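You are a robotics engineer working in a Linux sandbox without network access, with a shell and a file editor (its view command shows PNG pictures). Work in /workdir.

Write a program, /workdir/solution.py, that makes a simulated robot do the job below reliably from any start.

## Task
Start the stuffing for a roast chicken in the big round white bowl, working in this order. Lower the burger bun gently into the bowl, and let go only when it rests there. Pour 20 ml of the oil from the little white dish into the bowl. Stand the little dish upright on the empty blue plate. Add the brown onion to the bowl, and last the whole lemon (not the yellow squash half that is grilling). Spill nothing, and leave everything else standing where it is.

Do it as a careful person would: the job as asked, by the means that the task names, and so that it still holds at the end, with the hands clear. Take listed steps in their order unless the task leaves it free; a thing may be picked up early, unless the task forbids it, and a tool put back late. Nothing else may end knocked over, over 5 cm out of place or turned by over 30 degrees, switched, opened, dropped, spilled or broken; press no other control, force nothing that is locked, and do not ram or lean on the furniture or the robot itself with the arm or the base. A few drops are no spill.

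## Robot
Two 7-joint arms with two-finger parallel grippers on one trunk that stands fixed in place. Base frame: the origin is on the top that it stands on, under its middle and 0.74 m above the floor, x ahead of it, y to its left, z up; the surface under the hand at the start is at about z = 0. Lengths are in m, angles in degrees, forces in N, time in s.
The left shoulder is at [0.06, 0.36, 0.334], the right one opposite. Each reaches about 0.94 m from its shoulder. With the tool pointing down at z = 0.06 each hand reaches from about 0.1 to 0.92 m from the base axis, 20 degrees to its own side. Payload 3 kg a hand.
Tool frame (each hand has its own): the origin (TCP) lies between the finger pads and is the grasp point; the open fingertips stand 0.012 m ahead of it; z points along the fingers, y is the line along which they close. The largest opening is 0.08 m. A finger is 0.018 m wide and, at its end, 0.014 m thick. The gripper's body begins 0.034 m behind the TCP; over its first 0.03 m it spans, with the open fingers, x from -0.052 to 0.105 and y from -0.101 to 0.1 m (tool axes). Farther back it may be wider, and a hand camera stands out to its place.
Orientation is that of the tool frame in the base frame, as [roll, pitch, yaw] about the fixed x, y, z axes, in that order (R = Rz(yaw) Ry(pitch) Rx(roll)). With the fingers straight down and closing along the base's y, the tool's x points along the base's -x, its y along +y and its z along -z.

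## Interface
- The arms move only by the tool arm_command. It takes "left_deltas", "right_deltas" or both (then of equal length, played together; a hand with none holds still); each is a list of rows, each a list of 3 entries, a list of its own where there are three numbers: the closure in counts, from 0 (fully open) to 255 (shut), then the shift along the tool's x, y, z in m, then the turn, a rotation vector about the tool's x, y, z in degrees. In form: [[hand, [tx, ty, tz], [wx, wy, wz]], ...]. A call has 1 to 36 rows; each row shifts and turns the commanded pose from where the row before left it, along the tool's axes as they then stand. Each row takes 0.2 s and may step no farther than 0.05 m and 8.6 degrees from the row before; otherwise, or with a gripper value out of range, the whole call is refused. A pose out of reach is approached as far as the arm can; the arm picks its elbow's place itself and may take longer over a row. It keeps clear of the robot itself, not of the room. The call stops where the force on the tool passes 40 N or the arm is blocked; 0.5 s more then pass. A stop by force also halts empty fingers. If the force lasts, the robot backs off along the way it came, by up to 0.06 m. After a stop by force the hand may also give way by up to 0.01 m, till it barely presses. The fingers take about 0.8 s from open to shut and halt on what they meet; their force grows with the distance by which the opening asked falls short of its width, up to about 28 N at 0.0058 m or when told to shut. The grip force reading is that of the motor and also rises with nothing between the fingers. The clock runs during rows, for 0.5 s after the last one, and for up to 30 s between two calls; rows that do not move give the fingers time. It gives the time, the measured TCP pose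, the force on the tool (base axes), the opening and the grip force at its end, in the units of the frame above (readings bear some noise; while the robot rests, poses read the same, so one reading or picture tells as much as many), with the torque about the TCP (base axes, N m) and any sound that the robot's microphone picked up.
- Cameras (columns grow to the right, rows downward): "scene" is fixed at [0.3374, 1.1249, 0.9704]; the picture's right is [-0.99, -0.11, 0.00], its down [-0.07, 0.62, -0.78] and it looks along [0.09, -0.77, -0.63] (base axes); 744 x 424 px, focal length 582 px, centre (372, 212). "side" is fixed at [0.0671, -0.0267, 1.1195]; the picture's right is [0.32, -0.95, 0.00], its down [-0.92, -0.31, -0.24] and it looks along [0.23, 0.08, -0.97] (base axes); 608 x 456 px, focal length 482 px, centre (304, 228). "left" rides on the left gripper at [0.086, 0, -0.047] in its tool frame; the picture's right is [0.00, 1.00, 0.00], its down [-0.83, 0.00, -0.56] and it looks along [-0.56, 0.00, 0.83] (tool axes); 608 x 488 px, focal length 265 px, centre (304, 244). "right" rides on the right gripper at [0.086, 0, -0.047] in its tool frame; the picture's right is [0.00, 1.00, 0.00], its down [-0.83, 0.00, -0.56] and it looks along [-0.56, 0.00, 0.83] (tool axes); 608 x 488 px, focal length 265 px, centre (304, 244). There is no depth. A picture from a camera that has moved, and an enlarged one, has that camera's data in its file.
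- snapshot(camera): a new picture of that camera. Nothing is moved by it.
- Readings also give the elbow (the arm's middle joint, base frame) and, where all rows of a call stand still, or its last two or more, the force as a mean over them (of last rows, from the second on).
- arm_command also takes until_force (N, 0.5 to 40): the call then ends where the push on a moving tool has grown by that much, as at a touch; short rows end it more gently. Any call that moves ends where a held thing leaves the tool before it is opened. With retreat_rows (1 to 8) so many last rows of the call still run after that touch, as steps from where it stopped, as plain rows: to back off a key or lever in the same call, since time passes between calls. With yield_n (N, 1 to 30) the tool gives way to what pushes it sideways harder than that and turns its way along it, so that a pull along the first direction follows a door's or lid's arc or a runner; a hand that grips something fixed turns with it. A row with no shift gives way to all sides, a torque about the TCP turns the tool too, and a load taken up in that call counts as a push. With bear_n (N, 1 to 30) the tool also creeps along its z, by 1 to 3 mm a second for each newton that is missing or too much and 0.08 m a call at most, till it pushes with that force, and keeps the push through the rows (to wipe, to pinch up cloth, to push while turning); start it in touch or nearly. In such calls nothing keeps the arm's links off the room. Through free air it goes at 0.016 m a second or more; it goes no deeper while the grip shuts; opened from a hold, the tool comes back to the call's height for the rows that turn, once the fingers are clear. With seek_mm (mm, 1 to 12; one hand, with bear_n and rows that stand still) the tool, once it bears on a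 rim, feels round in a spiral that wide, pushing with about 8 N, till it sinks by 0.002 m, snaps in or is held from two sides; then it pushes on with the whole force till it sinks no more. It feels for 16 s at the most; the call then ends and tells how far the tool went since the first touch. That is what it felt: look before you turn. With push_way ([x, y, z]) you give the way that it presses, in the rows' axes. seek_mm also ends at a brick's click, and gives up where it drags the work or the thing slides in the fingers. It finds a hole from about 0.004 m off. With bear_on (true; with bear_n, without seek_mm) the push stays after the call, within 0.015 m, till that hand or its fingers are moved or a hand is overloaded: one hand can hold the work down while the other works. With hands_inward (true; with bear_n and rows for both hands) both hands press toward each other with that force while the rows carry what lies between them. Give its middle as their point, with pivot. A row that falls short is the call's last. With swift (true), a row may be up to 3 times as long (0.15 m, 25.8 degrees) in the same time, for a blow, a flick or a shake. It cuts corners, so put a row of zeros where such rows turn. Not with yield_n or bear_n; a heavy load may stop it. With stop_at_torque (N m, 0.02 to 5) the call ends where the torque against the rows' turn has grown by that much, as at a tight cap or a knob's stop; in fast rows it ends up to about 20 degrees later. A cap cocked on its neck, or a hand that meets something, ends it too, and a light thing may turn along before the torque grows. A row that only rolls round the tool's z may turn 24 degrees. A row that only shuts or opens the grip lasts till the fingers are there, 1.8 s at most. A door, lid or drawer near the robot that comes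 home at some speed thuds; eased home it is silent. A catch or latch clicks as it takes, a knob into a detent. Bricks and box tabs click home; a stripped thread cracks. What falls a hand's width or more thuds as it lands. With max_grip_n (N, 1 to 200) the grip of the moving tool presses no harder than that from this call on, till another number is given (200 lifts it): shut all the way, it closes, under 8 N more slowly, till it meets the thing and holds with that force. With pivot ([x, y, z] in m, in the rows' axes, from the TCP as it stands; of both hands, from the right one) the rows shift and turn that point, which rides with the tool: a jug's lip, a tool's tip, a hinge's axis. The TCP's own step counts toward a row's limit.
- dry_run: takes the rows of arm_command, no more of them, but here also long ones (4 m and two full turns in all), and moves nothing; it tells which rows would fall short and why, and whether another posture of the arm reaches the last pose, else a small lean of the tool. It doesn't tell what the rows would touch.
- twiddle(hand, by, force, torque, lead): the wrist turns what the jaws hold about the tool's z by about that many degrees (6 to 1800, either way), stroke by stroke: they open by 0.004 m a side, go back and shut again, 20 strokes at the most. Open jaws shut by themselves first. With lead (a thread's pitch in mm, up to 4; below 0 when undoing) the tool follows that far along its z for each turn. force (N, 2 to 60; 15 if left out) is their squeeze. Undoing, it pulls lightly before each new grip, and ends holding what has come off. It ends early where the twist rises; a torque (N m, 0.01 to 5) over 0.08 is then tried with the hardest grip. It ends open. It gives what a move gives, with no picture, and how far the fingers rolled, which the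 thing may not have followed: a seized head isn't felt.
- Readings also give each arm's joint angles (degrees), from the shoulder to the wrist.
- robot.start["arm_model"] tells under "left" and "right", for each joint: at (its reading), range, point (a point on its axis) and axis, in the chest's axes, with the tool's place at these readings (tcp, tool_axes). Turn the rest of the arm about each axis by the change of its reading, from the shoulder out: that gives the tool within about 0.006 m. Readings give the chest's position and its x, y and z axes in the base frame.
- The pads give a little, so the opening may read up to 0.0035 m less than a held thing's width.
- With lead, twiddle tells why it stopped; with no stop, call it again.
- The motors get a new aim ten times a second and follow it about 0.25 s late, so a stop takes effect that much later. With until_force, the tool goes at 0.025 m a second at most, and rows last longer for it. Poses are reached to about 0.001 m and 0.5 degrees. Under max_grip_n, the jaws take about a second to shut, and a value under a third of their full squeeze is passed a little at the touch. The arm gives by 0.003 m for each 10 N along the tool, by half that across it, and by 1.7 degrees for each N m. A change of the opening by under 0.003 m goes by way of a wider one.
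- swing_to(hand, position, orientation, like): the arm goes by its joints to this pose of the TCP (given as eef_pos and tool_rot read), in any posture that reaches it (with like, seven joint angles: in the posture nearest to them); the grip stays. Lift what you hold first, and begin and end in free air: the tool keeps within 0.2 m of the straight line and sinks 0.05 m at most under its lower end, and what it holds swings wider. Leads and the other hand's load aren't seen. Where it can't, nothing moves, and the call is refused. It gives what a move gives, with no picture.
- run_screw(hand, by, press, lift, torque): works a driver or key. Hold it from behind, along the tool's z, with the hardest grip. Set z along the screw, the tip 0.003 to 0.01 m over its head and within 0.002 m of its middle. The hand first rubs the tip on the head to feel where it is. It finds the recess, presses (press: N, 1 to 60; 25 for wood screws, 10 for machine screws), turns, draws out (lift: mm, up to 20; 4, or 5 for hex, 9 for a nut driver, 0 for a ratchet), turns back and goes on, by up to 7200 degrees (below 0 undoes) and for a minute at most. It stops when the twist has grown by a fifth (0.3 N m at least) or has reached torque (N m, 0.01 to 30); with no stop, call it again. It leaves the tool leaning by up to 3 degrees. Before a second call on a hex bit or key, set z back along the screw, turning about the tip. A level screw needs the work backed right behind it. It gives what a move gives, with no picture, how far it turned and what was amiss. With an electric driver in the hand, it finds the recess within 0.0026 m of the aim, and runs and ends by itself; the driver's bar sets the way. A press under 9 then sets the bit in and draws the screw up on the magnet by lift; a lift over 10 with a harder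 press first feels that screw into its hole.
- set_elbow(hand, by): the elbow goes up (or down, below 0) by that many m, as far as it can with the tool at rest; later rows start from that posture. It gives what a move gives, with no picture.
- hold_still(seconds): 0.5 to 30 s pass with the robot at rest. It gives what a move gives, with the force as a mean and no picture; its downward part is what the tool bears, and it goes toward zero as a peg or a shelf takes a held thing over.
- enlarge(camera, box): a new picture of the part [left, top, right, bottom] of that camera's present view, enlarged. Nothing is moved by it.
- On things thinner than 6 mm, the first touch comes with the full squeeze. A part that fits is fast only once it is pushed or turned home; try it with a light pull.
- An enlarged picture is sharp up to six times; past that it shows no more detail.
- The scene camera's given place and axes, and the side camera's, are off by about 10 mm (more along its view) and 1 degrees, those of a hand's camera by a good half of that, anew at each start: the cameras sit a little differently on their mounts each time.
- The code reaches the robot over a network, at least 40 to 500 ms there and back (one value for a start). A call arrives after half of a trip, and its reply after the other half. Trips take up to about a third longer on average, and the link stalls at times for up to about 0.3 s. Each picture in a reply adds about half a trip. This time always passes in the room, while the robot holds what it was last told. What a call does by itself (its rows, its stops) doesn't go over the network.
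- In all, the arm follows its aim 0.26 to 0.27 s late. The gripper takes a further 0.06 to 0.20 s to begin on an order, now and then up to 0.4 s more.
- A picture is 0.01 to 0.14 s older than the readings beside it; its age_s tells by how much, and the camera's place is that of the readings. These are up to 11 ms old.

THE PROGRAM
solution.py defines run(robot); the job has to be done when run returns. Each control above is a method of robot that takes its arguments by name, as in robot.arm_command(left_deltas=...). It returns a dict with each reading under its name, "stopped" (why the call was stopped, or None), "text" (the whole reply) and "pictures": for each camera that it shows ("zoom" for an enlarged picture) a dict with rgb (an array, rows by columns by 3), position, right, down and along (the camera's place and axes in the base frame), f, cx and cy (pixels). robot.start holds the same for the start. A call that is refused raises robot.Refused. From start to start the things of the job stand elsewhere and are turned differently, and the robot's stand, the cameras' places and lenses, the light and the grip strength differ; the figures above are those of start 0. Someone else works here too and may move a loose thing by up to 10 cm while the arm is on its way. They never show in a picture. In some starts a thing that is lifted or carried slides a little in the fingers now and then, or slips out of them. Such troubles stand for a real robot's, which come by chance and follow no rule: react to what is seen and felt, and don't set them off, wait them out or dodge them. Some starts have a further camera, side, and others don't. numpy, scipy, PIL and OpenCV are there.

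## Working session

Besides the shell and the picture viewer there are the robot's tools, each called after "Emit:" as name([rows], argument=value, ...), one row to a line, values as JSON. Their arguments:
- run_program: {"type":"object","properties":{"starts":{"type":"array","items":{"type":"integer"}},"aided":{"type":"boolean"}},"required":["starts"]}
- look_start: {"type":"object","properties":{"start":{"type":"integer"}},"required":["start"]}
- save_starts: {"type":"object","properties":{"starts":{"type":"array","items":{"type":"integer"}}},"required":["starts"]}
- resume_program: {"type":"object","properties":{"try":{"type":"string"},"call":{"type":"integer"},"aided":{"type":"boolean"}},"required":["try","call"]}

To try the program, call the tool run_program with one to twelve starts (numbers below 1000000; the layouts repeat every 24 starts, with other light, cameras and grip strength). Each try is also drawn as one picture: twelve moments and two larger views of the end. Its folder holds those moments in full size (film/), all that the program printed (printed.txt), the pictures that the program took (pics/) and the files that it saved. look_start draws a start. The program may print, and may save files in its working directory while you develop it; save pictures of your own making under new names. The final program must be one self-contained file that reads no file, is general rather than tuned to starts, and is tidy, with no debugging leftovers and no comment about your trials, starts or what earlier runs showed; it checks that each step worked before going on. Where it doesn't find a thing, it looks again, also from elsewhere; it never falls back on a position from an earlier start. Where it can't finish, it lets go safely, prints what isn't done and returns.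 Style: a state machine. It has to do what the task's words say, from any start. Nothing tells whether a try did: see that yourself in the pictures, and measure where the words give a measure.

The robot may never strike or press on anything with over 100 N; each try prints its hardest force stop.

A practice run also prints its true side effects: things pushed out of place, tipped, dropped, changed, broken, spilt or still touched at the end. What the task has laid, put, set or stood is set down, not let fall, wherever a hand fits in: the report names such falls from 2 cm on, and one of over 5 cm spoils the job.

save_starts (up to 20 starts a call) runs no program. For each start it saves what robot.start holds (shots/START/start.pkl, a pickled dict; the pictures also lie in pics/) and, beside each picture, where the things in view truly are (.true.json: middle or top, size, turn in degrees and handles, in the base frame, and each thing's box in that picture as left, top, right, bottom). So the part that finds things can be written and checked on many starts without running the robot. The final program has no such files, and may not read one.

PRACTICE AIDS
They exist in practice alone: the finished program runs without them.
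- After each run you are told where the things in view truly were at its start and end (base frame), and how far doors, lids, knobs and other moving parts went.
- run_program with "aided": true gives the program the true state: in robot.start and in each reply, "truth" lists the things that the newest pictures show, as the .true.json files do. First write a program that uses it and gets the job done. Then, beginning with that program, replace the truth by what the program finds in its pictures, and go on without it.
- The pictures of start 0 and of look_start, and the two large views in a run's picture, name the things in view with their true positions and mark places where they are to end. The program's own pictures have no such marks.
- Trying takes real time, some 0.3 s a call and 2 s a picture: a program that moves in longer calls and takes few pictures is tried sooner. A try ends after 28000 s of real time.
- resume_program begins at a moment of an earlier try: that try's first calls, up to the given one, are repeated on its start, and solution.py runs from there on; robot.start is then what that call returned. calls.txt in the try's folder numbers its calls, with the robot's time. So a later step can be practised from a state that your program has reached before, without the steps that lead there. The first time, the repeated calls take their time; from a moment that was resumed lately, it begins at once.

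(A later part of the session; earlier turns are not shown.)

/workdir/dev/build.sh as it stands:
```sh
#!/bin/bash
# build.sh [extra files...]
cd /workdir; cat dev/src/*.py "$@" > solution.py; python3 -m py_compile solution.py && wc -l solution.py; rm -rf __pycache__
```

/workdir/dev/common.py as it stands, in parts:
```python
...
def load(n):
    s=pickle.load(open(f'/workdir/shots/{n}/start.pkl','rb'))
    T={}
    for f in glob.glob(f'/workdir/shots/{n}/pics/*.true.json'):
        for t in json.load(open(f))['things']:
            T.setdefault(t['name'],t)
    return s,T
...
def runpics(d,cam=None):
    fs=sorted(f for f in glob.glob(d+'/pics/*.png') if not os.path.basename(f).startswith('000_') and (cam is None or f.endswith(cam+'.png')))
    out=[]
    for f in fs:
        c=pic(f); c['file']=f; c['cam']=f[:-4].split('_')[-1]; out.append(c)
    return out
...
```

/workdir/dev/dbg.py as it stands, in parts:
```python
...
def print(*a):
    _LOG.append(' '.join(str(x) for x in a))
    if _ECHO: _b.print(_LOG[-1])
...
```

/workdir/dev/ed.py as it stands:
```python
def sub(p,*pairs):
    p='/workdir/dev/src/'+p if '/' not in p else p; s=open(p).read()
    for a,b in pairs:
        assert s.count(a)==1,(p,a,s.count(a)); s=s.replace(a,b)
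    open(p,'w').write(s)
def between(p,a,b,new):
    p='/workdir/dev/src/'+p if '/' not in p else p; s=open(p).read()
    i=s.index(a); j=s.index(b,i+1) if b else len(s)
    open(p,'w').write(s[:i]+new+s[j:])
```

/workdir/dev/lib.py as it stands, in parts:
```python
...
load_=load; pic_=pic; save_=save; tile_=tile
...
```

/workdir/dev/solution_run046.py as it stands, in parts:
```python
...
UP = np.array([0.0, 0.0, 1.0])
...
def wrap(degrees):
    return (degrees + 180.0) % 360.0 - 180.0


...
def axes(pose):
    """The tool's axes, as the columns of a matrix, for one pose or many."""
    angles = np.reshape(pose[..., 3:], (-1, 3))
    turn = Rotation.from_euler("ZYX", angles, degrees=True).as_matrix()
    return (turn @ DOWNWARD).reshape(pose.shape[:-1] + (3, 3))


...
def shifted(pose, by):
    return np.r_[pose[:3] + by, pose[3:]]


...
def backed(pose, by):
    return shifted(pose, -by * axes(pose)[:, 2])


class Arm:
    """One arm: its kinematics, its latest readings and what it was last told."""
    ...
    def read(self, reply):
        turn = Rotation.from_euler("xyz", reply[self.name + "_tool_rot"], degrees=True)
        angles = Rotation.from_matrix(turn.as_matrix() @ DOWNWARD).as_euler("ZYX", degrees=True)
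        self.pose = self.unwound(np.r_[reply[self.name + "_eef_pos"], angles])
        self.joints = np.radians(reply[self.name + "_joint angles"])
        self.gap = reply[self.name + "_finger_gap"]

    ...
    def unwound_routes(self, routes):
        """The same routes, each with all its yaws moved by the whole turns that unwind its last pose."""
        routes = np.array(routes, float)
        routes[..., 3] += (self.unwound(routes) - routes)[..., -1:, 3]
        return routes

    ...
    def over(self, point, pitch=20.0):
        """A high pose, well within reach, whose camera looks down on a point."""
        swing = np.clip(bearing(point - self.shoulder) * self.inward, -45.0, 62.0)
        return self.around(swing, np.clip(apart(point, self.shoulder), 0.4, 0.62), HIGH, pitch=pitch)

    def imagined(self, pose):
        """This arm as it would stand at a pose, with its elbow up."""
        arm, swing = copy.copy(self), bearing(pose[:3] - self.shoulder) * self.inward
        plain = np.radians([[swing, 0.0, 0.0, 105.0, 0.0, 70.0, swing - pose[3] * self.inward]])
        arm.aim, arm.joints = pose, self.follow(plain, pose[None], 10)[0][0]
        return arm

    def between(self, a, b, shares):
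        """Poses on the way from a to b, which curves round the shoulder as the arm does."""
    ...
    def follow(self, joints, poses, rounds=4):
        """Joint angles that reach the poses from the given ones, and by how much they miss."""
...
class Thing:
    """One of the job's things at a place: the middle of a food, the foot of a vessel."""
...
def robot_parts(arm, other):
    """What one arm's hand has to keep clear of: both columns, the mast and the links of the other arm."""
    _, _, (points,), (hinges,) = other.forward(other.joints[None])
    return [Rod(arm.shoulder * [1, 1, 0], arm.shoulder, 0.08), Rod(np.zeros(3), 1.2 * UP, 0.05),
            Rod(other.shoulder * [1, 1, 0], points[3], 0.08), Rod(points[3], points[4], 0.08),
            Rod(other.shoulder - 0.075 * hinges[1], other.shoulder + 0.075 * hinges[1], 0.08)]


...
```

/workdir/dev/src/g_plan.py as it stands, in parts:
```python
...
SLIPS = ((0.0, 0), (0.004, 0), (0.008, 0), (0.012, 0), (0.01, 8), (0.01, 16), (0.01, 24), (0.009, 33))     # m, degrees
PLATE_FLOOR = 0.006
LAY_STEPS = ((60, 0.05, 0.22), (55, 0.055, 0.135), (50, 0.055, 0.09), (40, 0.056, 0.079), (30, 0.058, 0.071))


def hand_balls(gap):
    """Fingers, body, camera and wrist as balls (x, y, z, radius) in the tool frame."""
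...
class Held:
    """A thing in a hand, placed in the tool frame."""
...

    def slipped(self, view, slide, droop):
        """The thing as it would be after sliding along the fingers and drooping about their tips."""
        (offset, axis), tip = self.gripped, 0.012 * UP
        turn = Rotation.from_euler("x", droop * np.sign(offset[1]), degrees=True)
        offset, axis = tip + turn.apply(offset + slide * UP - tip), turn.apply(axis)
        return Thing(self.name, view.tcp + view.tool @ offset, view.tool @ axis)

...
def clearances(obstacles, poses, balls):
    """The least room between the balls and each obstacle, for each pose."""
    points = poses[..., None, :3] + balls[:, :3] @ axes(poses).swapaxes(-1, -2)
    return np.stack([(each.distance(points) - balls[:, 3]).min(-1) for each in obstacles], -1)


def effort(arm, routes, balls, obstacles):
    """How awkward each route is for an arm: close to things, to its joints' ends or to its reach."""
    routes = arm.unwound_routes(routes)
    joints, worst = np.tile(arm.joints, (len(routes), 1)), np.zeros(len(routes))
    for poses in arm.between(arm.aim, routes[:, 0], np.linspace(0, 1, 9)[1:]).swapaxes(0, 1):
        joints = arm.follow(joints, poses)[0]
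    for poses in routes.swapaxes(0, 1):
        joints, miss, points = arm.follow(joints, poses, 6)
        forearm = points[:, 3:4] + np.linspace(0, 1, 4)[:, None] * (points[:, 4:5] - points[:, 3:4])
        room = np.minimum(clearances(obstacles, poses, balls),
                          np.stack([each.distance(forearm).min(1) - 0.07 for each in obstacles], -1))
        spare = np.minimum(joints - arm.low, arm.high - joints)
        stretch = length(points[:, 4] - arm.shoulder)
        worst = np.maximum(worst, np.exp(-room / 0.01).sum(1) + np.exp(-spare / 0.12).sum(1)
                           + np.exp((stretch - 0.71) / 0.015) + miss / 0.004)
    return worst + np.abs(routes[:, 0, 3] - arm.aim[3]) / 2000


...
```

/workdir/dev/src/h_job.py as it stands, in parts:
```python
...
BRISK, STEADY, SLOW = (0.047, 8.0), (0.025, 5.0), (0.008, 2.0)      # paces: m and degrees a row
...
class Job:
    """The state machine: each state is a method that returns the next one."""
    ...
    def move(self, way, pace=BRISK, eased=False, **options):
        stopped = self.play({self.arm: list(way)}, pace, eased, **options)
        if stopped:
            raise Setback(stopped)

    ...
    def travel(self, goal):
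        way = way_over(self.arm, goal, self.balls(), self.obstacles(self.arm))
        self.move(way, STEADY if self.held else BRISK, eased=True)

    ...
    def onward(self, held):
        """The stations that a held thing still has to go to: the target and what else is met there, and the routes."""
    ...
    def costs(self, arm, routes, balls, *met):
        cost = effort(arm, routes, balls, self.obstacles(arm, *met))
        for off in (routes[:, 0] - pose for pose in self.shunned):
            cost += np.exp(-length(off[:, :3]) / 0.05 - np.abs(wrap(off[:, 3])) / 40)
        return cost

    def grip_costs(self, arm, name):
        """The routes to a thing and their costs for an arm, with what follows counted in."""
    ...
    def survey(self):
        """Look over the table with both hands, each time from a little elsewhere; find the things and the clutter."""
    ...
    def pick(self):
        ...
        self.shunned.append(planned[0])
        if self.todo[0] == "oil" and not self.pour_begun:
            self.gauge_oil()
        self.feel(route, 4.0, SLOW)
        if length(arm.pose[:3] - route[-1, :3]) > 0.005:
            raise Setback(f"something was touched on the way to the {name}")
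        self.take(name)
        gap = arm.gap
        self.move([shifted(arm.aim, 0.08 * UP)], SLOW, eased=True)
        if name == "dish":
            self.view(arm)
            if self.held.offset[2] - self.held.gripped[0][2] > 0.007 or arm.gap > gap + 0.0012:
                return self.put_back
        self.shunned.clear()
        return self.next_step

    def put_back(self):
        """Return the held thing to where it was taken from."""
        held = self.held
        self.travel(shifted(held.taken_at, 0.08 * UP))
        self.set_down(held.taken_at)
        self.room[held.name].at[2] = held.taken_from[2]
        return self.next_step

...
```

```bash
cd /workdir && dev/build.sh >/dev/null; sed -n "/pick.*onion/,/pick.*lemon/p" runs/048_start1275/log.txt | cut -c1-260 | awk '/DRY/{n++; if(n>3 && n%10!=1) next} /hold/{next} {print}' | head -64; echo ======; sed -n "/pick.*onion/,/carry/p" runs/048_start1250/log.txt | cut -c1-150 | head -20
```

```text
== pick #99 t=226 todo=['onion']
    #100 232s arm_ l (551,123,459) gap 19.6/0.1 F[1.3, 0.8, 0.0] J(-13,-4,37,104,3,80,-16)  
    #101 234s swin l (447,462,460) gap 19.6/0.0 F[-0.6, 0.3, -0.1] J(-15,-16,0,114,0,101,0)  
   look onion #103 at(258,412,26) q1.00 err(1,1,0) 
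   plan left best 0.84 took 0.84 end (260,407,31) (-70,42,0)
    #105 244s arm_ l (285,338,112) gap 80.0/0.0 F[0.4, -0.1, 0.7] J(6,-7,19,168,-32,56,-18)  
   look onion #107 at(258,411,26) q1.00 err(1,0,0) 
    #108 248s arm_ l (271,372,73) gap 80.0/0.1 F[0.1, 0.3, -0.7] J(1,0,15,170,-47,48,-11)  
   look onion #110 at(259,411,26) q1.00 err(2,0,0) 
    #111 254s arm_ l (260,407,32) gap 80.0/0.1 F[0.3, -0.5, 0.2] J(-3,11,8,168,-65,44,0)  
    #112 256s arm_ l (260,407,32) gap 71.8/13.9 F[0.27, 0.18, 0.03] J(-3,11,8,168,-65,44,0)  
    #114 262s arm_ l (260,406,112) gap 71.8/13.5 F[0.5, 0.7, -1.5] J(61,-21,-55,174,-60,66,-10)  
      truth onion (257,411,39)->(259,411,119)  inhand(8,1,-2)
== carry #114 t=262 todo=['onion']
   DRY: left hand would fall short: row 1, 2, 3 (row 1: the arm would meet the robot's body; short by 0.1 m and 0.0 degrees; another posture of the arm reaches the last pose)
   DRY: left hand would fall short: row 1, 2, 3 (row 1: the arm would meet the robot's body; short by 0.1 m and 0.0 degrees; another posture of the arm reaches the last pose)
   DRY: left hand would fall short: row 1, 2, 3 (row 1: the arm would meet the robot's body; short by 0.09 m and 0.0 degrees; another posture of the arm reaches the last pose)
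   plan NONE best 0.21
== hand_over #124 t=262 todo=['onion']
   DRY: left hand would fall short: row 1, 2 (row 1: the arm would meet the robot's body; short by 0.074 m and 0.0 degrees; another posture of the arm reaches the last pose)
   plan NONE best 0.12
== put_back #134 t=262 todo=['onion']
    #135 283s arm_ l (260,406,113) gap 71.8/14.0 F[-0.9, -0.1, -1.8] J(60,-21,-55,174,-60,67,-10)  
    #136 286s arm_ l (260,406,45) gap 71.8/14.0 F[0.4, -0.4, -0.8] J(63,12,-52,171,-50,36,-10)  
      truth onion (259,411,119)->(258,411,52)  inhand(9,0,-2)
    #137 290s arm_ l (260,407,32) gap 71.8/13.8 F[-0.3, 0.0, 0.8] J(61,17,-49,171,-48,31,-10) STOP stopped in row 12 (left hand): the force on the tool changed by as much as was asked; the commanded pose now lies on the row's line, as far along as the tool got
      truth onion (258,411,52)->(259,411,39)  inhand(8,0,-2)
    #138 291s arm_ l (260,407,32) gap 80.1/0.1 F[-0.08, 0.03, -0.25] J(61,17,-49,171,-48,31,-10)  
    #139 293s arm_ l (269,382,61) gap 80.1/0.0 F[0.5, 0.0, -0.5] J(64,5,-49,170,-46,44,-11)  
    #140 295s arm_ l (270,380,152) gap 80.1/0.0 F[0.0, 0.1, 0.3] J(59,-29,-45,172,-51,76,-13)  
== pick #140 t=295 todo=['onion']
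    #141 300s arm_ l (460,400,460) gap 80.1/0.0 F[0.3, -1.3, 0.3] J(65,-51,-48,126,-35,94,-42)  
    #142 304s swin l (448,459,460) gap 80.1/0.1 F[0.7, 0.5, 0.3] J(-14,-15,-1,114,0,101,0)  
   look onion #144 at(259,412,23) q1.00 err(0,1,-3) 
   plan left best 0.84 took 0.84 end (261,407,31) (-70,42,0)
    #146 313s arm_ l (283,337,114) gap 80.1/0.1 F[-0.3, 0.6, 0.0] J(8,-8,18,168,-32,56,-19)  
   look onion #148 at(260,412,26) q1.00 err(1,1,0) 
    #149 318s arm_ l (275,373,75) gap 80.1/0.1 F[0.2, 1.1, 0.2] J(2,0,14,169,-46,49,-11)  
   look onion #151 at(261,411,27) q1.00 err(2,0,1) 
    #152 323s arm_ l (263,407,34) gap 80.1/0.1 F[-0.3, 0.4, -0.2] J(-2,11,8,168,-65,44,0)  
    #153 325s arm_ l (263,407,34) gap 72.1/14.2 F[0.1, 0.08, -0.03] J(-2,11,8,168,-65,44,0)  
      TRUTH onion (259,411,39)->(261,413,39) tilt 5 
    #155 331s arm_ l (263,407,114) gap 72.1/13.6 F[-0.6, 0.5, -1.9] J(59,-21,-54,174,-60,66,-10)  
      truth onion (261,413,39)->(261,414,118) tilt 5 inhand(8,1,2)
== carry #155 t=331 todo=['onion']
   DRY: left hand would fall short: row 1, 2, 3 (row 1: the arm would meet the robot's body; short by 0.095 m and 0.0 degrees; another posture of the arm reaches the last pose)
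   plan NONE best 0.21
== hand_over #165 t=331 todo=['onion']
   DRY: left hand would fall short: row 1, 2 (row 1: the arm would meet the robot's body; short by 0.069 m and 0.0 degrees; another posture of the arm reaches the last pose)
   plan NONE best 0.11
== put_back #175 t=331 todo=['onion']
    #176 352s arm_ l (263,407,116) gap 72.1/14.5 F[-0.8, -0.2, -1.6] J(60,-23,-55,174,-61,68,-10)  
      truth onion (261,414,118)->(261,414,121) tilt 5 inhand(8,1,1)
    #177 356s arm_ l (262,407,48) gap 72.1/14.0 F[-1.2, 0.1, -1.1] J(62,10,-52,172,-52,37,-10)  
      truth onion (261,414,121)->(261,414,52) tilt 5 inhand(8,1,2)
    #178 359s arm_ l (263,407,34) gap 72.1/14.3 F[-0.4, -1.2, 0.7] J(62,16,-51,171,-49,31,-10) STOP stopped in row 14 (left hand): the force on the tool changed by as much as was asked; the commanded pose now lies on the row's line, as far along as the tool go
      truth onion (261,414,52)->(262,414,39) tilt 5 inhand(8,1,1)
    #179 361s arm_ l (263,407,34) gap 79.9/0.1 F[-0.05, -0.03, 0.2] J(62,16,-51,171,-49,31,-10)  
      TRUTH onion (262,414,39)->(259,412,39)  
    #180 363s arm_ l (272,382,63) gap 79.9/0.1 F[0.2, 0.4, 0.4] J(66,4,-51,170,-47,44,-11)  
    #181 365s arm_ l (273,383,154) gap 79.9/0.0 F[-0.5, -0.3, -0.1] J(59,-30,-46,171,-52,76,-13)  
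== pick #181 t=365 todo=['onion']
    #182 370s arm_ l (460,402,462) gap 79.9/0.1 F[0.3, 0.3, -0.4] J(66,-52,-48,125,-36,95,-42)  
    #183 373s swin l (448,459,460) gap 79.9/0.0 F[-0.2, 0.5, 0.6] J(-14,-15,0,114,0,101,0)  
======
== pick #104 t=236 todo=['onion']
    #105 242s arm_ l (547,73,461) gap 19.8/0.1 F[-0.4, -0.3, 0.1] J(64,0,-34,99,0,80,-10)  
    #106 245s swin l (502,521,500) gap 19.8/0.2 F[-0.5, -0.8, -0.4] J(-19,-15,-3,110,4,86,-107)  
    #107 249s swin r (351,188,460) gap 48.8/0.1 F[-0.1, -0.3, 0.5] J(62,32,1,52,-1,116,0)  
    #108 250s hold r (351,188,460) gap 48.8/0.1 F[-0.19, 0.04, 0.32] J(62,32,1,52,-1,116,0)  
   look onion #109 at(267,340,28) q1.00 err(-1,1,2) 
   plan right best 0.49 took 0.49 end (267,336,31) (260,42,0)
    #111 261s arm_ r (272,254,170) gap 79.8/0.0 F[-0.3, -0.4, -1.3] J(55,27,10,128,-26,-17,-170)  
    #112 263s arm_ r (251,263,114) gap 79.8/0.1 F[0.4, 0.1, 0.1] J(66,35,2,126,-19,-23,-172)  
    #113 264s hold r (251,263,114) gap 79.8/0.0 F[-0.17, 0.02, 0.06] J(66,35,2,126,-19,-23,-172)  
   look onion #114 at(268,340,28) q1.00 err(0,1,2) 
    #115 267s arm_ r (261,299,72) gap 79.8/0.1 F[0.4, 0.1, -0.6] J(67,45,1,115,-19,-22,-172)  
    #116 268s hold r (261,299,72) gap 79.8/0.1 F[-0.25, 0.12, -0.2] J(67,45,1,115,-19,-22,-172)  
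   look onion #117 at(268,340,28) q1.00 err(0,1,2) 
    #118 272s arm_ r (268,336,31) gap 79.8/0.1 F[-0.7, -0.4, 1.1] J(68,54,2,103,-19,-20,-171)  
      TRUTH drink can (320,130,58)->(331,133,58)  
    #119 274s arm_ r (268,336,31) gap 72.8/11.8 F[0.1, -0.06, -0.25] J(68,54,2,103,-19,-20,-171)  
    #120 276s hold r (268,336,31) gap 72.7/12.5 F[0.12, -0.03, -0.17] J(68,54,2,103,-19,-20,-171)  
    #121 280s arm_ r (267,336,110) gap 72.7/12.5 F[-0.4, -0.5, -0.7] J(65,43,4,109,-23,-15,-169)  
      truth onion (268,339,39)->(267,340,118) tilt 1 inhand(8,-1,-3)
```

```bash
cd /workdir; sed -n "/== pick #181/,/carry/p" runs/048_start1275/log.txt | cut -c1-230 | grep -v -E 'hold|swin' | head -14; grep -l 'TRUTH drink can' runs/0[2-4]*/log.txt | tr '\n' ' '; echo; for d in runs/026_* runs/03[0-2]_* runs/035_* runs/03[7-9]_*; do [ -f $d/log.txt ] && echo ${d#runs/} $(sed -n "/pick.*onion/,/== add\|== carry/p" $d/log.txt | grep -E 'plan' | head -1 | cut -d' ' -f5,7,11,12) $(sed -n "/pick.*onion/,/== add\|== carry/p" $d/log.txt | grep -E 'arm_' | tail -2 | grep -o 'J([-0-9,]*)'); done; cat dev/fake.py | head -40
```

```text
== pick #181 t=365 todo=['onion']
    #182 370s arm_ l (460,402,462) gap 79.9/0.1 F[0.3, 0.3, -0.4] J(66,-52,-48,125,-36,95,-42)  
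   look onion #185 at(260,412,24) q1.00 err(1,0,-2) 
   plan left best 0.84 took 0.84 end (261,408,31) (-70,42,0)
    #187 383s arm_ l (285,336,114) gap 79.9/0.0 F[-0.8, -0.1, 0.3] J(7,-8,18,168,-32,56,-19)  
   look onion #189 at(261,412,26) q1.00 err(2,0,0) 
    #190 387s arm_ l (275,374,74) gap 79.9/0.1 F[-0.5, 1.2, 0.0] J(1,0,14,170,-47,48,-11)  
   look onion #192 at(261,412,27) q1.00 err(2,0,1) 
    #193 393s arm_ l (264,407,35) gap 79.9/0.0 F[0.7, 0.0, -0.5] J(-3,10,8,168,-65,44,-1)  
    #194 395s arm_ l (263,407,35) gap 71.8/14.0 F[0.24, 0.0, 0.05] J(-3,10,8,169,-64,44,-1)  
      TRUTH onion (259,412,39)->(261,414,39) tilt 4 
    #196 401s arm_ l (262,407,116) gap 71.8/14.1 F[0.6, -0.3, -0.6] J(57,-21,-51,174,-59,66,-11)  
      truth onion (261,414,39)->(261,414,119) tilt 4 inhand(7,1,2)
== carry #196 t=401 todo=['onion']
runs/048_start1250/log.txt 
026_start14 right 0.33 (281,337,31) (-50,42,0) J(66,53,2,88,66,38,63) J(66,43,1,93,62,41,69)
026_start16 right 0.95 (201,228,35) (0,32,0) J(67,42,3,103,35,52,43) J(68,33,2,105,34,59,47)
026_start17
026_start18 right 0.38 (252,389,31) (-50,42,0) J(69,59,3,78,63,37,70) J(70,49,2,83,59,40,75)
026_start6 right 0.38 (212,234,31) (-30,42,0) J(64,41,4,109,64,45,44) J(64,31,3,113,60,48,51)
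026_start9 left 0.83 (317,362,31) (90,42,0) J(-10,14,-6,163,70,44,4) J(-11,-8,-9,170,54,50,23)
032_start17 right 0.32 (230,296,31) (-50,42,0) J(68,46,4,101,76,34,54) J(68,35,3,106,70,36,62)
032_start18 right 0.34 (252,388,31) (-50,42,0) J(69,59,3,77,62,37,72) J(70,49,2,83,59,40,77)
032_start19 right 0.25 (233,261,31) (-50,42,0) J(66,42,4,108,79,33,49) J(67,31,3,113,72,36,58)
032_start20 right 0.34 (249,267,31) (-50,42,0) J(65,43,4,105,77,35,50) J(67,33,2,110,71,38,59)
032_start21 right 0.39 (218,351,31) (-30,42,0) J(67,56,5,81,54,49,60) J(68,47,3,86,53,53,65)
032_start22 right 0.25 (246,182,31) (-20,42,0) J(60,40,2,111,54,53,38) J(59,29,2,114,51,57,44)
032_start23 right 0.76 (236,321,35) (-10,32,0) J(68,56,2,78,35,59,56) J(69,47,0,81,35,64,59)
035_start100 right 0.40 (266,251,31) (220,42,0) J(65,41,7,110,-112,25,-46) J(64,31,7,115,-100,23,-58)
035_start125 right 0.28 (285,338,31) (-50,42,0) J(65,53,3,87,65,38,64) J(67,44,0,92,62,42,69)
035_start150 right 0.30 (212,233,31) (-30,42,0) J(64,41,5,109,63,44,45) J(65,31,2,113,60,49,51)
035_start175 right 0.37 (233,365,31) (-50,42,0) J(69,55,5,86,66,34,66) J(71,45,1,91,64,38,72)
035_start200 left 1.07 (262,403,31) (-70,42,0) J(-2,12,8,168,-64,44,1) J(54,-18,-47,174,-56,62,-12)
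035_start225 right 1.43 (315,351,40) (80,-22,0) J(66,53,5,90,1,15,-13) J(66,44,5,94,2,21,-13)
035_start250 left 0.49 (311,336,31) (80,42,0) J(-5,13,-7,163,66,45,4) J(-6,-8,-9,169,50,51,22)
035_start275 right 0.29 (241,317,31) (-30,42,0) J(66,52,3,88,56,49,56) J(66,43,2,92,53,53,61)
037_start225 left 1.35 (315,361,31) (100,42,0) J(-8,13,-9,165,81,44,3) J(-10,-11,-10,173,62,46,25)
038_start100 right 0.66 (187,283,31) (0,42,0) J(64,41,7,110,-112,25,-46) J(63,30,8,115,-100,23,-58)
038_start13
038_start19 right 0.30 (247,222,31) (-30,42,0) J(64,43,4,105,69,40,49) J(65,33,3,110,64,44,56)
038_start22 right 0.20 (239,147,31) (60,42,0) J(59,39,3,111,54,52,38) J(59,29,3,115,50,57,44)
038_start3 left 0.94 (298,403,31) (-90,42,0) J(-2,12,6,167,-55,44,-1) J(1,-12,8,173,-38,54,-19)
038_start8 right 0.66 (266,353,31) (-60,42,0) J(57,62,22,76,-9,28,-37) J(51,55,29,79,-16,33,-32)
039_start100 right 0.49 (188,274,31) (10,42,0) J(64,41,7,110,-111,25,-47) J(63,30,8,115,-100,23,-59)
039_start11 right 0.62 (305,366,31) (240,42,0) J(66,52,3,88,56,50,56) J(66,43,2,92,53,53,61)
039_start13 right 1.41 (212,215,35) (220,32,0) J(65,43,5,105,49,54,41) J(66,33,3,108,48,59,46)
039_start16 right 0.88 (194,182,40) (50,-22,0) J(67,42,3,103,36,53,43) J(67,33,2,105,34,59,47)
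039_start21 right 0.61 (284,361,31) (-60,42,0) J(68,56,4,81,54,50,60) J(68,47,3,86,52,53,65)
039_start5 right 0.63 (336,297,31) (220,42,0) J(64,53,4,88,66,38,62) J(66,44,1,92,63,42,68)
# kinematic stand-in, to shake out planning bugs offline
exec(open('/workdir/dev/lib.py').read()); exec(open('/workdir/dev/dbg.py').read())
import time,copy
_ECHO=True
class Fake:
    class Refused(Exception): pass
    def __init__(s,n):
        s.start,_=load_(n%24); s.A={h:Arm(s.start,h) for h in HANDS}; s.P={h:(a.pose[:3].copy(),axes(a.pose)) for h,a in s.A.items()}; s.J={h:a.joints.copy() for h,a in s.A.items()}; s.g={h:.08 for h in HANDS}; s.t=0
    def roll(s,h,rows):
        p,R=s.P[h]; j=s.J[h][None]; worst=0
        for c,d,w in rows:
            p=p+R@d; R=R@Rotation.from_rotvec(w,degrees=True).as_matrix()
            j,m,_=s.A[h].follow(j,np.r_[p,Rotation.from_matrix(R@DOWNWARD).as_euler('ZYX',degrees=True)][None],6); worst=max(worst,m[0])
        return p,R,j[0],worst
    def reply(s,st=None):
        r={'stopped':st,'t':s.t,'text':''}
        for h in HANDS: r.update({h+'_eef_pos':s.P[h][0],h+'_tool_rot':Rotation.from_matrix(s.P[h][1]).as_euler('xyz',degrees=True),h+'_joint angles':np.degrees(s.J[h]),h+'_finger_gap':s.g[h],h+'_wrist_force':[0,0,0],h+'_mean force':[0,0,0]})
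        return r
    def arm_command(s,until_force=None,max_grip_n=None,**kw):
        for k,rows in kw.items():
            h=k.split('_')[0]; assert len(rows)<=36 and all(length(np.array(r[1]))<=.05 and length(np.array(r[2]))<=8.6 for r in rows)
            p,R,j,w=s.roll(h,rows); s.P[h]=(p,R); s.J[h]=j
            if w>.004: print('   MISS',h,round(w,3),_f(np.degrees(j),1))
            s.g[h]=.08*(1-rows[-1][0]/255) if rows[-1][0]<255 else {'bun':.027,'oil':.003,'dish':.003,'onion':.07,'lemon':.056}[_JOB.todo[0]]
        s.t+=.2*len(rows)+.5
        return s.reply('touch' if until_force and _JOB.held and _JOB.held.name=='dish' else None)
    def swing_to(s,hand,position,orientation,like):
        s.P[hand]=(np.array(position),Rotation.from_euler('xyz',orientation,degrees=True).as_matrix()); s.J[hand]=np.radians(like); s.t+=3; return s.reply()
    def hold_still(s,seconds): s.t+=seconds; return s.reply()
    def dry_run(s,**kw):
        (k,rows),=kw.items(); return {'text':'every row is in reach' if s.roll(k.split('_')[0],rows)[3]<.01 else 'short'}
def fsurvey(self):
    n=self.n; G,T=truth(n); c=np.array(T['lemon'].get('corners',[[1,0,0],[0,0,0],[0,0,0]]))
    for k in G: self.room[k]=Thing(k,G[k],heading(np.array(n*47.0)) if k=='lemon' else UP)
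    W=[w for w in glob.glob('/workdir/dev/world_*.pkl') if int(w.split('_')[-1][:-4])%24==n%24]
    if W:
        th,C=pickle.load(open(sorted(W)[-1],'rb')); self.room['clutter']=C; self.room['lemon']=Thing('lemon',th['lemon'].at,th['lemon'].axis)
    else:
        for k,t in T.items():
            if k in('olive oil bottle','pepper mill','salt shaker','barbecue sauce bottle'): self.room[k]=Post(np.array(t['centre']),t['size'][0]/2+.008,t['foot_top_z'][1]+.01)
```

```bash
cd /workdir && sed -n "/== carry #196/,/pick.*lemon/p" runs/048_start1275/log.txt | cut -c1-250 | grep -v -E 'hold|swin|DRY' | head -12; cat > dev/mkrooms.py <<'EOF'
exec(open('/workdir/dev/lib.py').read())
import pickle
class Replay:
    def __init__(s,d):
        s.start=pickle.load(open(f"/workdir/shots/{d.split('start')[-1]}/start.pkl",'rb')); s.P=runpics(d)
    def snapshot(s,camera): return {'pictures':{camera:s.P.pop(0)}}
def job_of(d):
    j=Job(Replay(d)); f='/workdir/dev/rooms/'+os.path.basename(d)+'.pkl'
    if os.path.exists(f): j.room,E=pickle.load(open(f,'rb')); j.eyes=dict(zip(j.arms,E))
    else:
        j.play=lambda *a,**k:None; j.survey(); pickle.dump((j.room,list(j.eyes.values())),open(f,'wb'))
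    return j
RUNS=sorted(glob.glob('/workdir/runs/04[26]_*'),key=lambda d:int(d.split('start')[-1])%24)
if __name__=='__main__' and sys.argv[0].endswith('mkrooms.py'):
    for d in RUNS[int(sys.argv[1])::2]: job_of(d)
EOF
mkdir -p dev/rooms; export OMP_NUM_THREADS=1; time (python3 dev/mkrooms.py 0 & python3 dev/mkrooms.py 1; wait); python3 - <<'EOF'
exec(open('/workdir/dev/lib.py').read())
s,_=load_(0); a=Arm(s,'right'); print(np.degrees(a.low),np.degrees(a.high)); print(a.pivots,a.hinges)
EOF
```

```text
== carry #196 t=401 todo=['onion']
   plan left best 0.21 took 0.21 end (582,-110,60) (-140,0,0)
    #198 406s arm_ l (263,408,254) gap 71.8/14.9 F[0.6, -0.1, -2.4] J(54,-54,-36,169,-48,103,-22)  
      truth onion (261,414,119)->(261,415,257) tilt 4 inhand(7,1,3)
    #199 408s arm_ l (362,357,220) gap 71.7/13.6 F[-5.2, 0.5, 2.4] J(69,-33,-52,156,-50,83,-30) STOP stopped in row 8 (left hand): the force on the tool passed its limit at 44 N (the readings are from after the stop); the commanded pose is now the me
      truth onion (261,415,257)->(361,365,222) tilt 12 inhand(8,1,2)
carry: stopped in row 8 (left hand): the force on the tool passed its limit at 44 N (the readings are from after the stop); the commanded pose is now the measured one
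== recover #199 t=408 todo=['onion']
    #201 414s arm_ l (369,337,312) gap 71.8/14.4 F[-0.1, 0.3, -0.9] J(69,-38,-42,148,-43,98,-33)  
      truth onion (361,365,222)->(369,344,315) tilt 12 inhand(8,1,2)
== carry #201 t=414 todo=['onion']
   plan left best 0.21 took 0.21 end (582,-110,60) (-140,0,0)
[-164.  -99. -164.    6. -164.  -33. -209.] [164.  99. 164. 174. 164. 179. 119.]
[[ 0.0601 -0.3599  0.3341]
 [ 0.0601 -0.3599  0.3341]
 [ 0.0387 -0.3622  0.6494]
 [ 0.1196 -0.3471  0.655 ]
 [ 0.4961 -0.2774  0.5674]
 [ 0.4961 -0.2774  0.5674]
 [ 0.5826 -0.2615  0.4604]] [[ 0.      0.      1.    ]
 [-0.1077  0.9942  0.    ]
 [-0.0677 -0.0073  0.9977]
 [-0.1833  0.983  -0.0052]
 [ 0.8912  0.1639 -0.4229]
 [-0.1809  0.9835  0.    ]
 [ 0.      0.     -1.    ]]
real	1m43.242s
user	3m12.576s
sys	0m4.930s
```

```bash
cd /workdir && cat > dev/t_onion.py <<'EOF'
exec(open('/workdir/dev/mkrooms.py').read())
def joints_for(arm,route):
    route=arm.unwound_routes(route); j=arm.joints[None]
    for p in arm.between(arm.aim,route[0],np.linspace(0,1,9)[1:]): j=arm.follow(j,p[None])[0]
    for p in route: j,m,pts=arm.follow(j,p[None],6)
    return j,pts
name=sys.argv[1]; only=[int(x) for x in sys.argv[2:]]
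for d in RUNS:
    n=int(d.split('start')[-1])%24
    if only and n not in only: continue
    j=job_of(d); at=j.room[name].at.copy(); j.todo=j.todo[j.todo.index('oil' if name=='dish' else name):]
    if name!='bun': j.room['bun']=Thing('bun',j.room['bowl'].at+[-.025,-.02,.035])
    if name in('onion','lemon'): j.room['dish']=Thing('dish',j.room['plate'].at+.006*UP)
    if name=='lemon': j.room['onion']=Thing('onion',j.room['bowl'].at+[.02,.045,.043])
    out=f'{n:2d} ({at[0]*1e3:.0f},{at[1]*1e3:.0f})'
    for a in j.arms:
        arm=a.imagined(a.over(at)); R,c=j.grip_costs(arm,name); ks=[c.argmin()]
        if only:
            for k in np.argsort(c):
                if len(ks)<4 and all(abs(wrap(R[k,-1,3]-R[q,-1,3]))>25 for q in ks): ks.append(k)
        for k in ks:
            J,pts=joints_for(arm,R[k]); out+=f" |{a.name[0]} {c[k]:.2f} y{wrap(R[k,-1,3]):.0f} p{R[k,-1,4]:.0f} J{np.degrees(J[0]).round().astype(int).tolist()}".replace(', ',',') if c[k]<4 or only else ' |-'
            if only:
                ob={q:o for q,o in j.room.items() if q!=name}; ob.update({'r%d'%i:o for i,o in enumerate(j.robot_parts[a.name])})
                cl=clearances(list(ob.values()),R[k],hand_balls(.08)).min(0); out+=' '+' '.join(f'{q}:{v*1e3:.0f}' for q,v in zip(ob,cl) if v<.03)+'\n      '
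    print(out,flush=True)
EOF
export OMP_NUM_THREADS=1; python3 dev/t_onion.py onion 2 3 > /tmp/o2.txt & python3 dev/t_onion.py onion; wait; cat /tmp/o2.txt
```

```text
 0 (242,367) |l 1.02 y70 p42 J[-11,11,-9,169,51,43,-2] |r 0.74 y-40 p32 J[72,56,-1,80,49,42,75]
 1 (330,433) |l 0.70 y-90 p42 J[-9,14,9,163,-86,44,-5] |r 0.86 y-120 p32 J[58,69,18,65,-53,21,-134]
 2 (267,340) |l 0.88 y-70 p42 J[15,13,7,165,-48,45,-1] |r 0.49 y-100 p42 J[51,59,18,83,-128,-1,-76]
 3 (258,412) |l 0.89 y-70 p42 J[-6,12,11,168,-66,44,1] |r 1.09 y120 p-22 J[62,63,17,71,4,33,-56]
 4 (269,253) |l 1.38 y70 p42 J[20,12,-11,167,78,45,1] |r 0.37 y-140 p42 J[68,41,3,109,-111,23,-45]
 5 (281,341) |l 0.91 y-50 p42 J[12,15,5,160,-31,47,-3] |r 0.30 y-50 p42 J[65,53,3,87,66,38,63]
 6 (209,236) |l 0.91 y-30 p42 J[38,14,-1,161,7,47,0] |r 0.32 y-30 p42 J[64,41,5,109,63,44,45]
 7 (228,369) |l 0.92 y-40 p42 J[4,12,6,168,-31,43,1] |r 0.36 y-50 p42 J[69,55,5,86,66,34,66]
 8 (260,408) |l 1.27 y-70 p42 J[-5,12,11,168,-65,44,1] |r 1.10 y110 p-22 J[63,61,15,76,4,28,-45]
 9 (316,357) |l 0.72 y90 p42 J[-8,14,-8,163,71,45,4] |r 1.12 y-40 p32 J[67,59,-3,73,47,48,73]
10 (311,333) |l 0.58 y90 p42 J[-2,13,-9,164,77,45,3] |r 1.38 y-90 p0 J[48,61,31,75,-34,53,-184]
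11 (236,319) |l 0.98 y-30 p42 J[16,13,2,164,-12,45,0] |r 0.28 y-30 p42 J[65,52,3,88,56,50,56]
12 (282,241) |l 2.52 y140 p-22 J[74,10,-39,165,9,29,-195] |r 1.24 y-90 p-22 J[51,56,28,80,-31,73,-182]
13 (171,228) |l 0.99 y-60 p42 J[51,13,2,165,-7,44,0] |r 0.44 y-10 p42 J[66,43,4,105,50,54,41]
14 (277,339) |l 0.88 y-50 p42 J[13,15,5,160,-31,47,-3] |r 0.30 y-50 p42 J[65,53,3,88,66,38,63]
15 (337,421) |l 0.75 y110 p42 J[-21,15,-8,160,77,45,7] |r 1.11 y60 p-22 J[72,66,-1,65,-6,28,16]
16 (196,228) |l 1.29 y-110 p42 J[53,12,8,167,-49,44,1] |r 0.93 y-130 p32 J[68,36,6,117,-103,15,-59]
17 (227,300) |l 1.61 y-60 p42 J[26,12,5,166,-29,44,0] |r 0.35 y-50 p42 J[66,46,6,101,74,33,55]
18 (251,391) |l 0.63 y-40 p42 J[-1,13,6,165,-36,45,-1] |r 0.32 y-50 p42 J[69,59,3,77,62,38,71]
19 (231,264) |l 3.33 y-40 p42 J[31,14,1,161,-7,47,0] |r 0.29 y-50 p42 J[64,42,6,108,78,33,49]
20 (245,271) |l 0.72 y-50 p42 J[30,15,3,160,-17,47,-1] |r 0.34 y-50 p42 J[64,43,6,105,76,34,51]
21 (214,353) |l 0.89 y-40 p42 J[9,11,5,169,-27,42,2] |r 0.36 y-40 p42 J[68,54,5,87,61,41,62]
22 (242,184) |l 0.72 y-20 p42 J[40,18,-2,152,16,52,3] |r 0.28 y-20 p42 J[60,39,2,111,55,52,38]
23 (231,323) |l 1.21 y60 p42 J[3,11,-10,170,55,43,-3] |r 0.71 y-10 p32 J[68,56,1,78,37,59,56]
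 2 (267,340) |l 0.88 y-70 p42 J[15,13,7,165,-48,45,-1] table:18 clutter:26 can:29
       |l 1.19 y-100 p42 J[12,11,13,170,-76,44,2] table:18 r0:26
       |l 2.96 y90 p42 J[-1,11,-13,170,77,44,-2] table:18 clutter:-6 r0:26
       |l 3.78 y120 p-22 J[-69,-31,115,173,54,27,108] table:27 clutter:-1
       |r 0.49 y-100 p42 J[51,59,18,83,-128,-1,-76] table:18 r2:27
       |r 0.51 y-60 p42 J[67,51,5,92,75,29,63] table:18 clutter:16
       |r 1.03 y100 p-22 J[61,50,13,97,7,15,-38] table:27
       |r 1.25 y70 p-22 J[73,49,0,99,-8,10,10] table:27 r2:18 r4:14
      
 3 (258,412) |l 0.89 y-70 p42 J[-6,12,11,168,-66,44,1] table:18 clutter:26
       |l 1.24 y100 p42 J[-23,12,-11,168,67,44,-1] table:18 clutter:8
       |l 3.33 y140 p-22 J[-89,-31,115,173,55,27,107] table:27 clutter:7
       |l 4.53 y-40 p32 J[-11,8,5,169,-43,35,-3] table:22 clutter:-13
       |r 1.09 y120 p-22 J[62,63,17,71,4,33,-56] table:27 clutter:19
       |r 1.23 y90 p-22 J[68,59,9,78,-1,22,-18] table:27 r2:15
       |r 1.56 y150 p-22 J[60,71,21,54,3,54,-85] table:27 clutter:10
       |r 1.77 y-50 p32 J[75,63,-4,68,50,41,87] table:22 clutter:-2
      
```

```bash
cd /workdir && python3 - <<'EOF'
exec(open('/workdir/dev/ed.py').read())
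sub('g_plan.py',
('''    """How awkward each route is for an arm: close to things, to its joints' ends or to its reach."""''',
 '''    """How awkward each route is for an arm: close to things, to its joints' ends, a straight wrist or its reach."""'''),
('''        spare = np.minimum(joints - arm.low, arm.high - joints)
''','''        spare = np.c_[np.minimum(joints - arm.low, arm.high - joints), joints[:, WRIST_BEND]]
'''),
('''PLATE_FLOOR = 0.006
''','''PLATE_FLOOR = 0.006
WRIST_BEND = 5                  # the joint that reads zero when the hand is in line with the forearm
'''),
('''    def slipped(self, view, slide, droop):''','''    def lifted(self):
        """The pose that it is lifted to: for round foods back along the way in, for the others straight up."""
        return backed(self.taken_at, 0.11) if self.name in ("onion", "lemon") else shifted(self.taken_at, 0.08 * UP)

    def slipped(self, view, slide, droop):'''))
sub('h_job.py',
('''        self.move([shifted(arm.aim, 0.08 * UP)], SLOW, eased=True)''','''        self.move([self.held.lifted()], SLOW, eased=True)'''),
('''        self.travel(shifted(held.taken_at, 0.08 * UP))''','''        self.travel(held.lifted())'''))
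EOF
dev/build.sh; python3 - <<'EOF'
import glob,re,collections
for f in sorted(glob.glob('/workdir/runs/0[234]*/log.txt')):
    if not re.search(r'/0(26|3[0-2579]|48)_',f): continue
    st='';hit=collections.OrderedDict()
    for l in open(f):
        if l.startswith('=='): st=l.split()[1]+':'+(re.search(r"todo=\['(\w+)",l) or [0,''])[1]
        m=re.search(r' ([lr]) \(.*J\(([-\d,]+)\)',l)
        if m:
            J=list(map(int,m[2].split(',')))
            if J[3]>=170 or J[5]<14 or abs(J[2])>75: hit[st+m[1]]=J
    if hit: print(f[14:-8],dict(hit))
EOF
```

```text
1430 solution.py
026_start18 {'pour:oilr': [14, 12, 8, 147, 39, 9, 24]}
026_start6 {'pour:oilr': [13, 17, 0, 139, 38, 13, 27], 'stand_dish:dishr': [40, 32, -1, 123, 7, 9, 83]}
026_start9 {'pour:oilr': [6, 26, 13, 127, -21, 12, -73], 'pick:onionl': [-11, -8, -9, 170, 54, 50, 23]}
032_start17 {'stand_dish:dishr': [23, 33, 8, 119, 4, 13, 65]}
032_start19 {'stand_dish:dishr': [35, 33, -2, 120, 13, 12, 72]}
032_start21 {'stand_dish:dishl': [42, 30, -18, 133, -30, 11, -3]}
032_start22 {'stand_dish:dishr': [25, 33, 6, 120, -4, 11, 84]}
035_start100 {'lay_bun:bunr': [19, -8, -12, 153, 54, 12, 16], 'inspect:bunr': [19, -8, -12, 153, 54, 12, 16], 'pick:oilr': [23, 20, -2, 148, 85, 12, -42], 'pour:oilr': [11, 19, 0, 138, 19, 6, 63]}
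035_start150 {'pour:oilr': [14, 17, 0, 139, 37, 11, 28], 'stand_dish:dishr': [40, 32, -1, 122, 4, 10, 86]}
035_start200 {'pick:onionl': [54, -18, -47, 174, -56, 62, -12]}
035_start225 {'pour:oilr': [6, 25, 13, 128, -22, 11, -72]}
035_start250 {'pick:oill': [69, 40, 3, 117, -20, 8, -70]}
037_start225 {'pick:oilr': [9, 9, 21, 152, -61, 7, -21], 'pour:oilr': [7, 25, 12, 127, -22, 12, -72], 'pick:onionl': [-10, -11, -10, 173, 62, 46, 25], 'pick:lemonl': [-25, 36, 86, 84, -36, 92, -122]}
039_start100 {'lay_bun:bunr': [17, -8, -10, 153, 53, 12, 17], 'inspect:bunr': [17, -8, -10, 153, 53, 12, 17], 'pick:oilr': [23, 12, -4, 153, 73, 13, -32], 'carry:oilr': [15, 19, -3, 137, 20, 9, 62], 'pour:oilr': [14, 19, -2, 137, 21, 9, 61]}
039_start11 {'carry:oilr': [16, 19, -4, 137, 38, 11, 35], 'pour:oilr': [15, 19, -3, 137, 38, 11, 35], 'pick:onionr': [66, 38, 2, 102, -109, 6, -66]}
039_start16 {'pick:oilr': [61, 3, -17, 159, -55, 12, -172]}
039_start5 {'pick:oilr': [-8, -19, -33, 170, -3, 41, -56], 'pick:lemonr': [30, 16, 4, 159, -13, 4, 68]}
048_start1250 {'pick:onionr': [65, 43, 4, 109, -23, -15, -169], 'pick:lemonr': [26, 16, -2, 159, 3, 5, -34]}
048_start1275 {'pick:onionl': [57, -21, -51, 174, -59, 66, -11], 'put_back:onionl': [59, -30, -46, 171, -52, 76, -13], 'pick:lemonl': [64, 22, 6, 146, -11, 12, 62]}
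```

```bash
cd /workdir; cat > dev/t_lemon.py <<'EOF'
exec(open('/workdir/dev/mkrooms.py').read())
E={0:(588,-168,662,-153,45),1:(544,-142,603,-83,58),2:(646,-187,616,-109,51),3:(509,-150,575,-100,52),4:(623,-278,682,-219,44),5:(626,-280,685,-236,51),6:(593,-254,641,-186,69),7:(607,-159,672,-120,57),8:(609,-207,622,-125,46),9:(639,-139,697,-87,44),10:(530,-102,558,-27,48),11:(618,-285,682,-249,54)}
for d in RUNS:
    n=int(d.split('start')[-1])%24
    if n not in E: continue
    j=job_of(d); j.todo=['lemon']; e=np.array(E[n])/1e3; at=j.room['lemon'].at; B=j.room['bowl']
    j.room['bun']=Thing('bun',[*e[:2],.035]); j.room['onion']=Thing('onion',[*(B.at[:2]+.88*(e[2:4]-B.at[:2])),.043]); j.room['dish']=Thing('dish',j.room['plate'].at+.006*UP)
    out=f'{n} end z {E[n][4]}'
    for a in j.arms:
        R,c=j.grip_costs(a.imagined(a.over(at)),'lemon'); k=c.argmin(); h=Held(j.room['lemon'],R[k,-1])
        met,(Q,dis)=next(j.onward(h)); eff=j.costs(a.imagined(a.over(B.at)),Q,hand_balls(.056),'lemon',*met); q=(eff+dis).argmin()
        Z=(Q[:,-1,:3]+axes(Q[:,-1])@h.offset)[:,2]
        out+=f" | {a.name[0]} cost {c[k]:.2f} add eff {eff[q]:.2f} z {Z[q]*1e3:.0f} (min {Z.min()*1e3:.0f})"
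    print(out,flush=True)
EOF
export OMP_NUM_THREADS=1; python3 dev/t_lemon.py > /tmp/l.txt & python3 dev/t_onion.py onion | sed 's/|l \([0-9.]*\)[^|]*/|l \1 /' | awk '{print}' | grep -E '^ ?(1|2|3|8|12|15|16) '; wait; cat /tmp/l.txt
```

```text
 1 (330,433) |l 0.70 |r 0.92 y-120 p32 J[58,69,18,65,-53,21,-134]
 2 (267,340) |l 0.89 |r 0.53 y-60 p42 J[67,51,5,92,75,29,63]
 3 (258,412) |l 0.90 |r 1.12 y120 p-22 J[62,63,17,71,4,33,-56]
 8 (260,408) |l 1.27 |r 1.11 y110 p-22 J[63,61,15,76,4,28,-45]
12 (282,241) |l 2.54 |r 1.25 y-90 p-22 J[51,56,28,80,-31,73,-182]
15 (337,421) |l 0.75 |r 1.13 y60 p-22 J[72,66,-1,65,-6,28,16]
16 (196,228) |l 1.29 |r 1.05 y-130 p32 J[68,36,6,117,-103,15,-59]
0 end z 45 | l cost 0.50 add eff 0.02 z 70 (min 63) | r cost 0.67 add eff 0.06 z 64 (min 60)
1 end z 58 | l cost 0.58 add eff 0.19 z 61 (min 61) | r cost 0.37 add eff 0.06 z 61 (min 61)
2 end z 51 | l cost 0.28 add eff 0.05 z 60 (min 60) | r cost 0.53 add eff 0.04 z 60 (min 59)
3 end z 52 | l cost 0.39 add eff 0.01 z 63 (min 63) | r cost 0.55 add eff 0.07 z 63 (min 62)
4 end z 44 | l cost 0.81 add eff 0.06 z 72 (min 61) | r cost 0.45 add eff 0.16 z 61 (min 61)
5 end z 51 | l cost 0.26 add eff 0.06 z 60 (min 60) | r cost 0.55 add eff 0.05 z 60 (min 59)
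6 end z 69 | l cost 0.51 add eff 0.06 z 68 (min 62) | r cost 0.55 add eff 0.04 z 62 (min 59)
7 end z 57 | l cost 0.35 add eff 0.01 z 70 (min 65) | r cost 0.39 add eff 0.06 z 65 (min 65)
8 end z 46 | l cost 0.48 add eff 0.28 z 61 (min 61) | r cost 0.48 add eff 0.03 z 61 (min 61)
9 end z 44 | l cost 0.82 add eff 0.02 z 72 (min 59) | r cost 0.35 add eff 0.05 z 61 (min 61)
10 end z 48 | l cost 0.34 add eff 0.01 z 68 (min 63) | r cost 0.58 add eff 0.03 z 63 (min 60)
11 end z 54 | l cost 0.32 add eff 0.06 z 64 (min 62) | r cost 0.57 add eff 0.09 z 62 (min 62)
```

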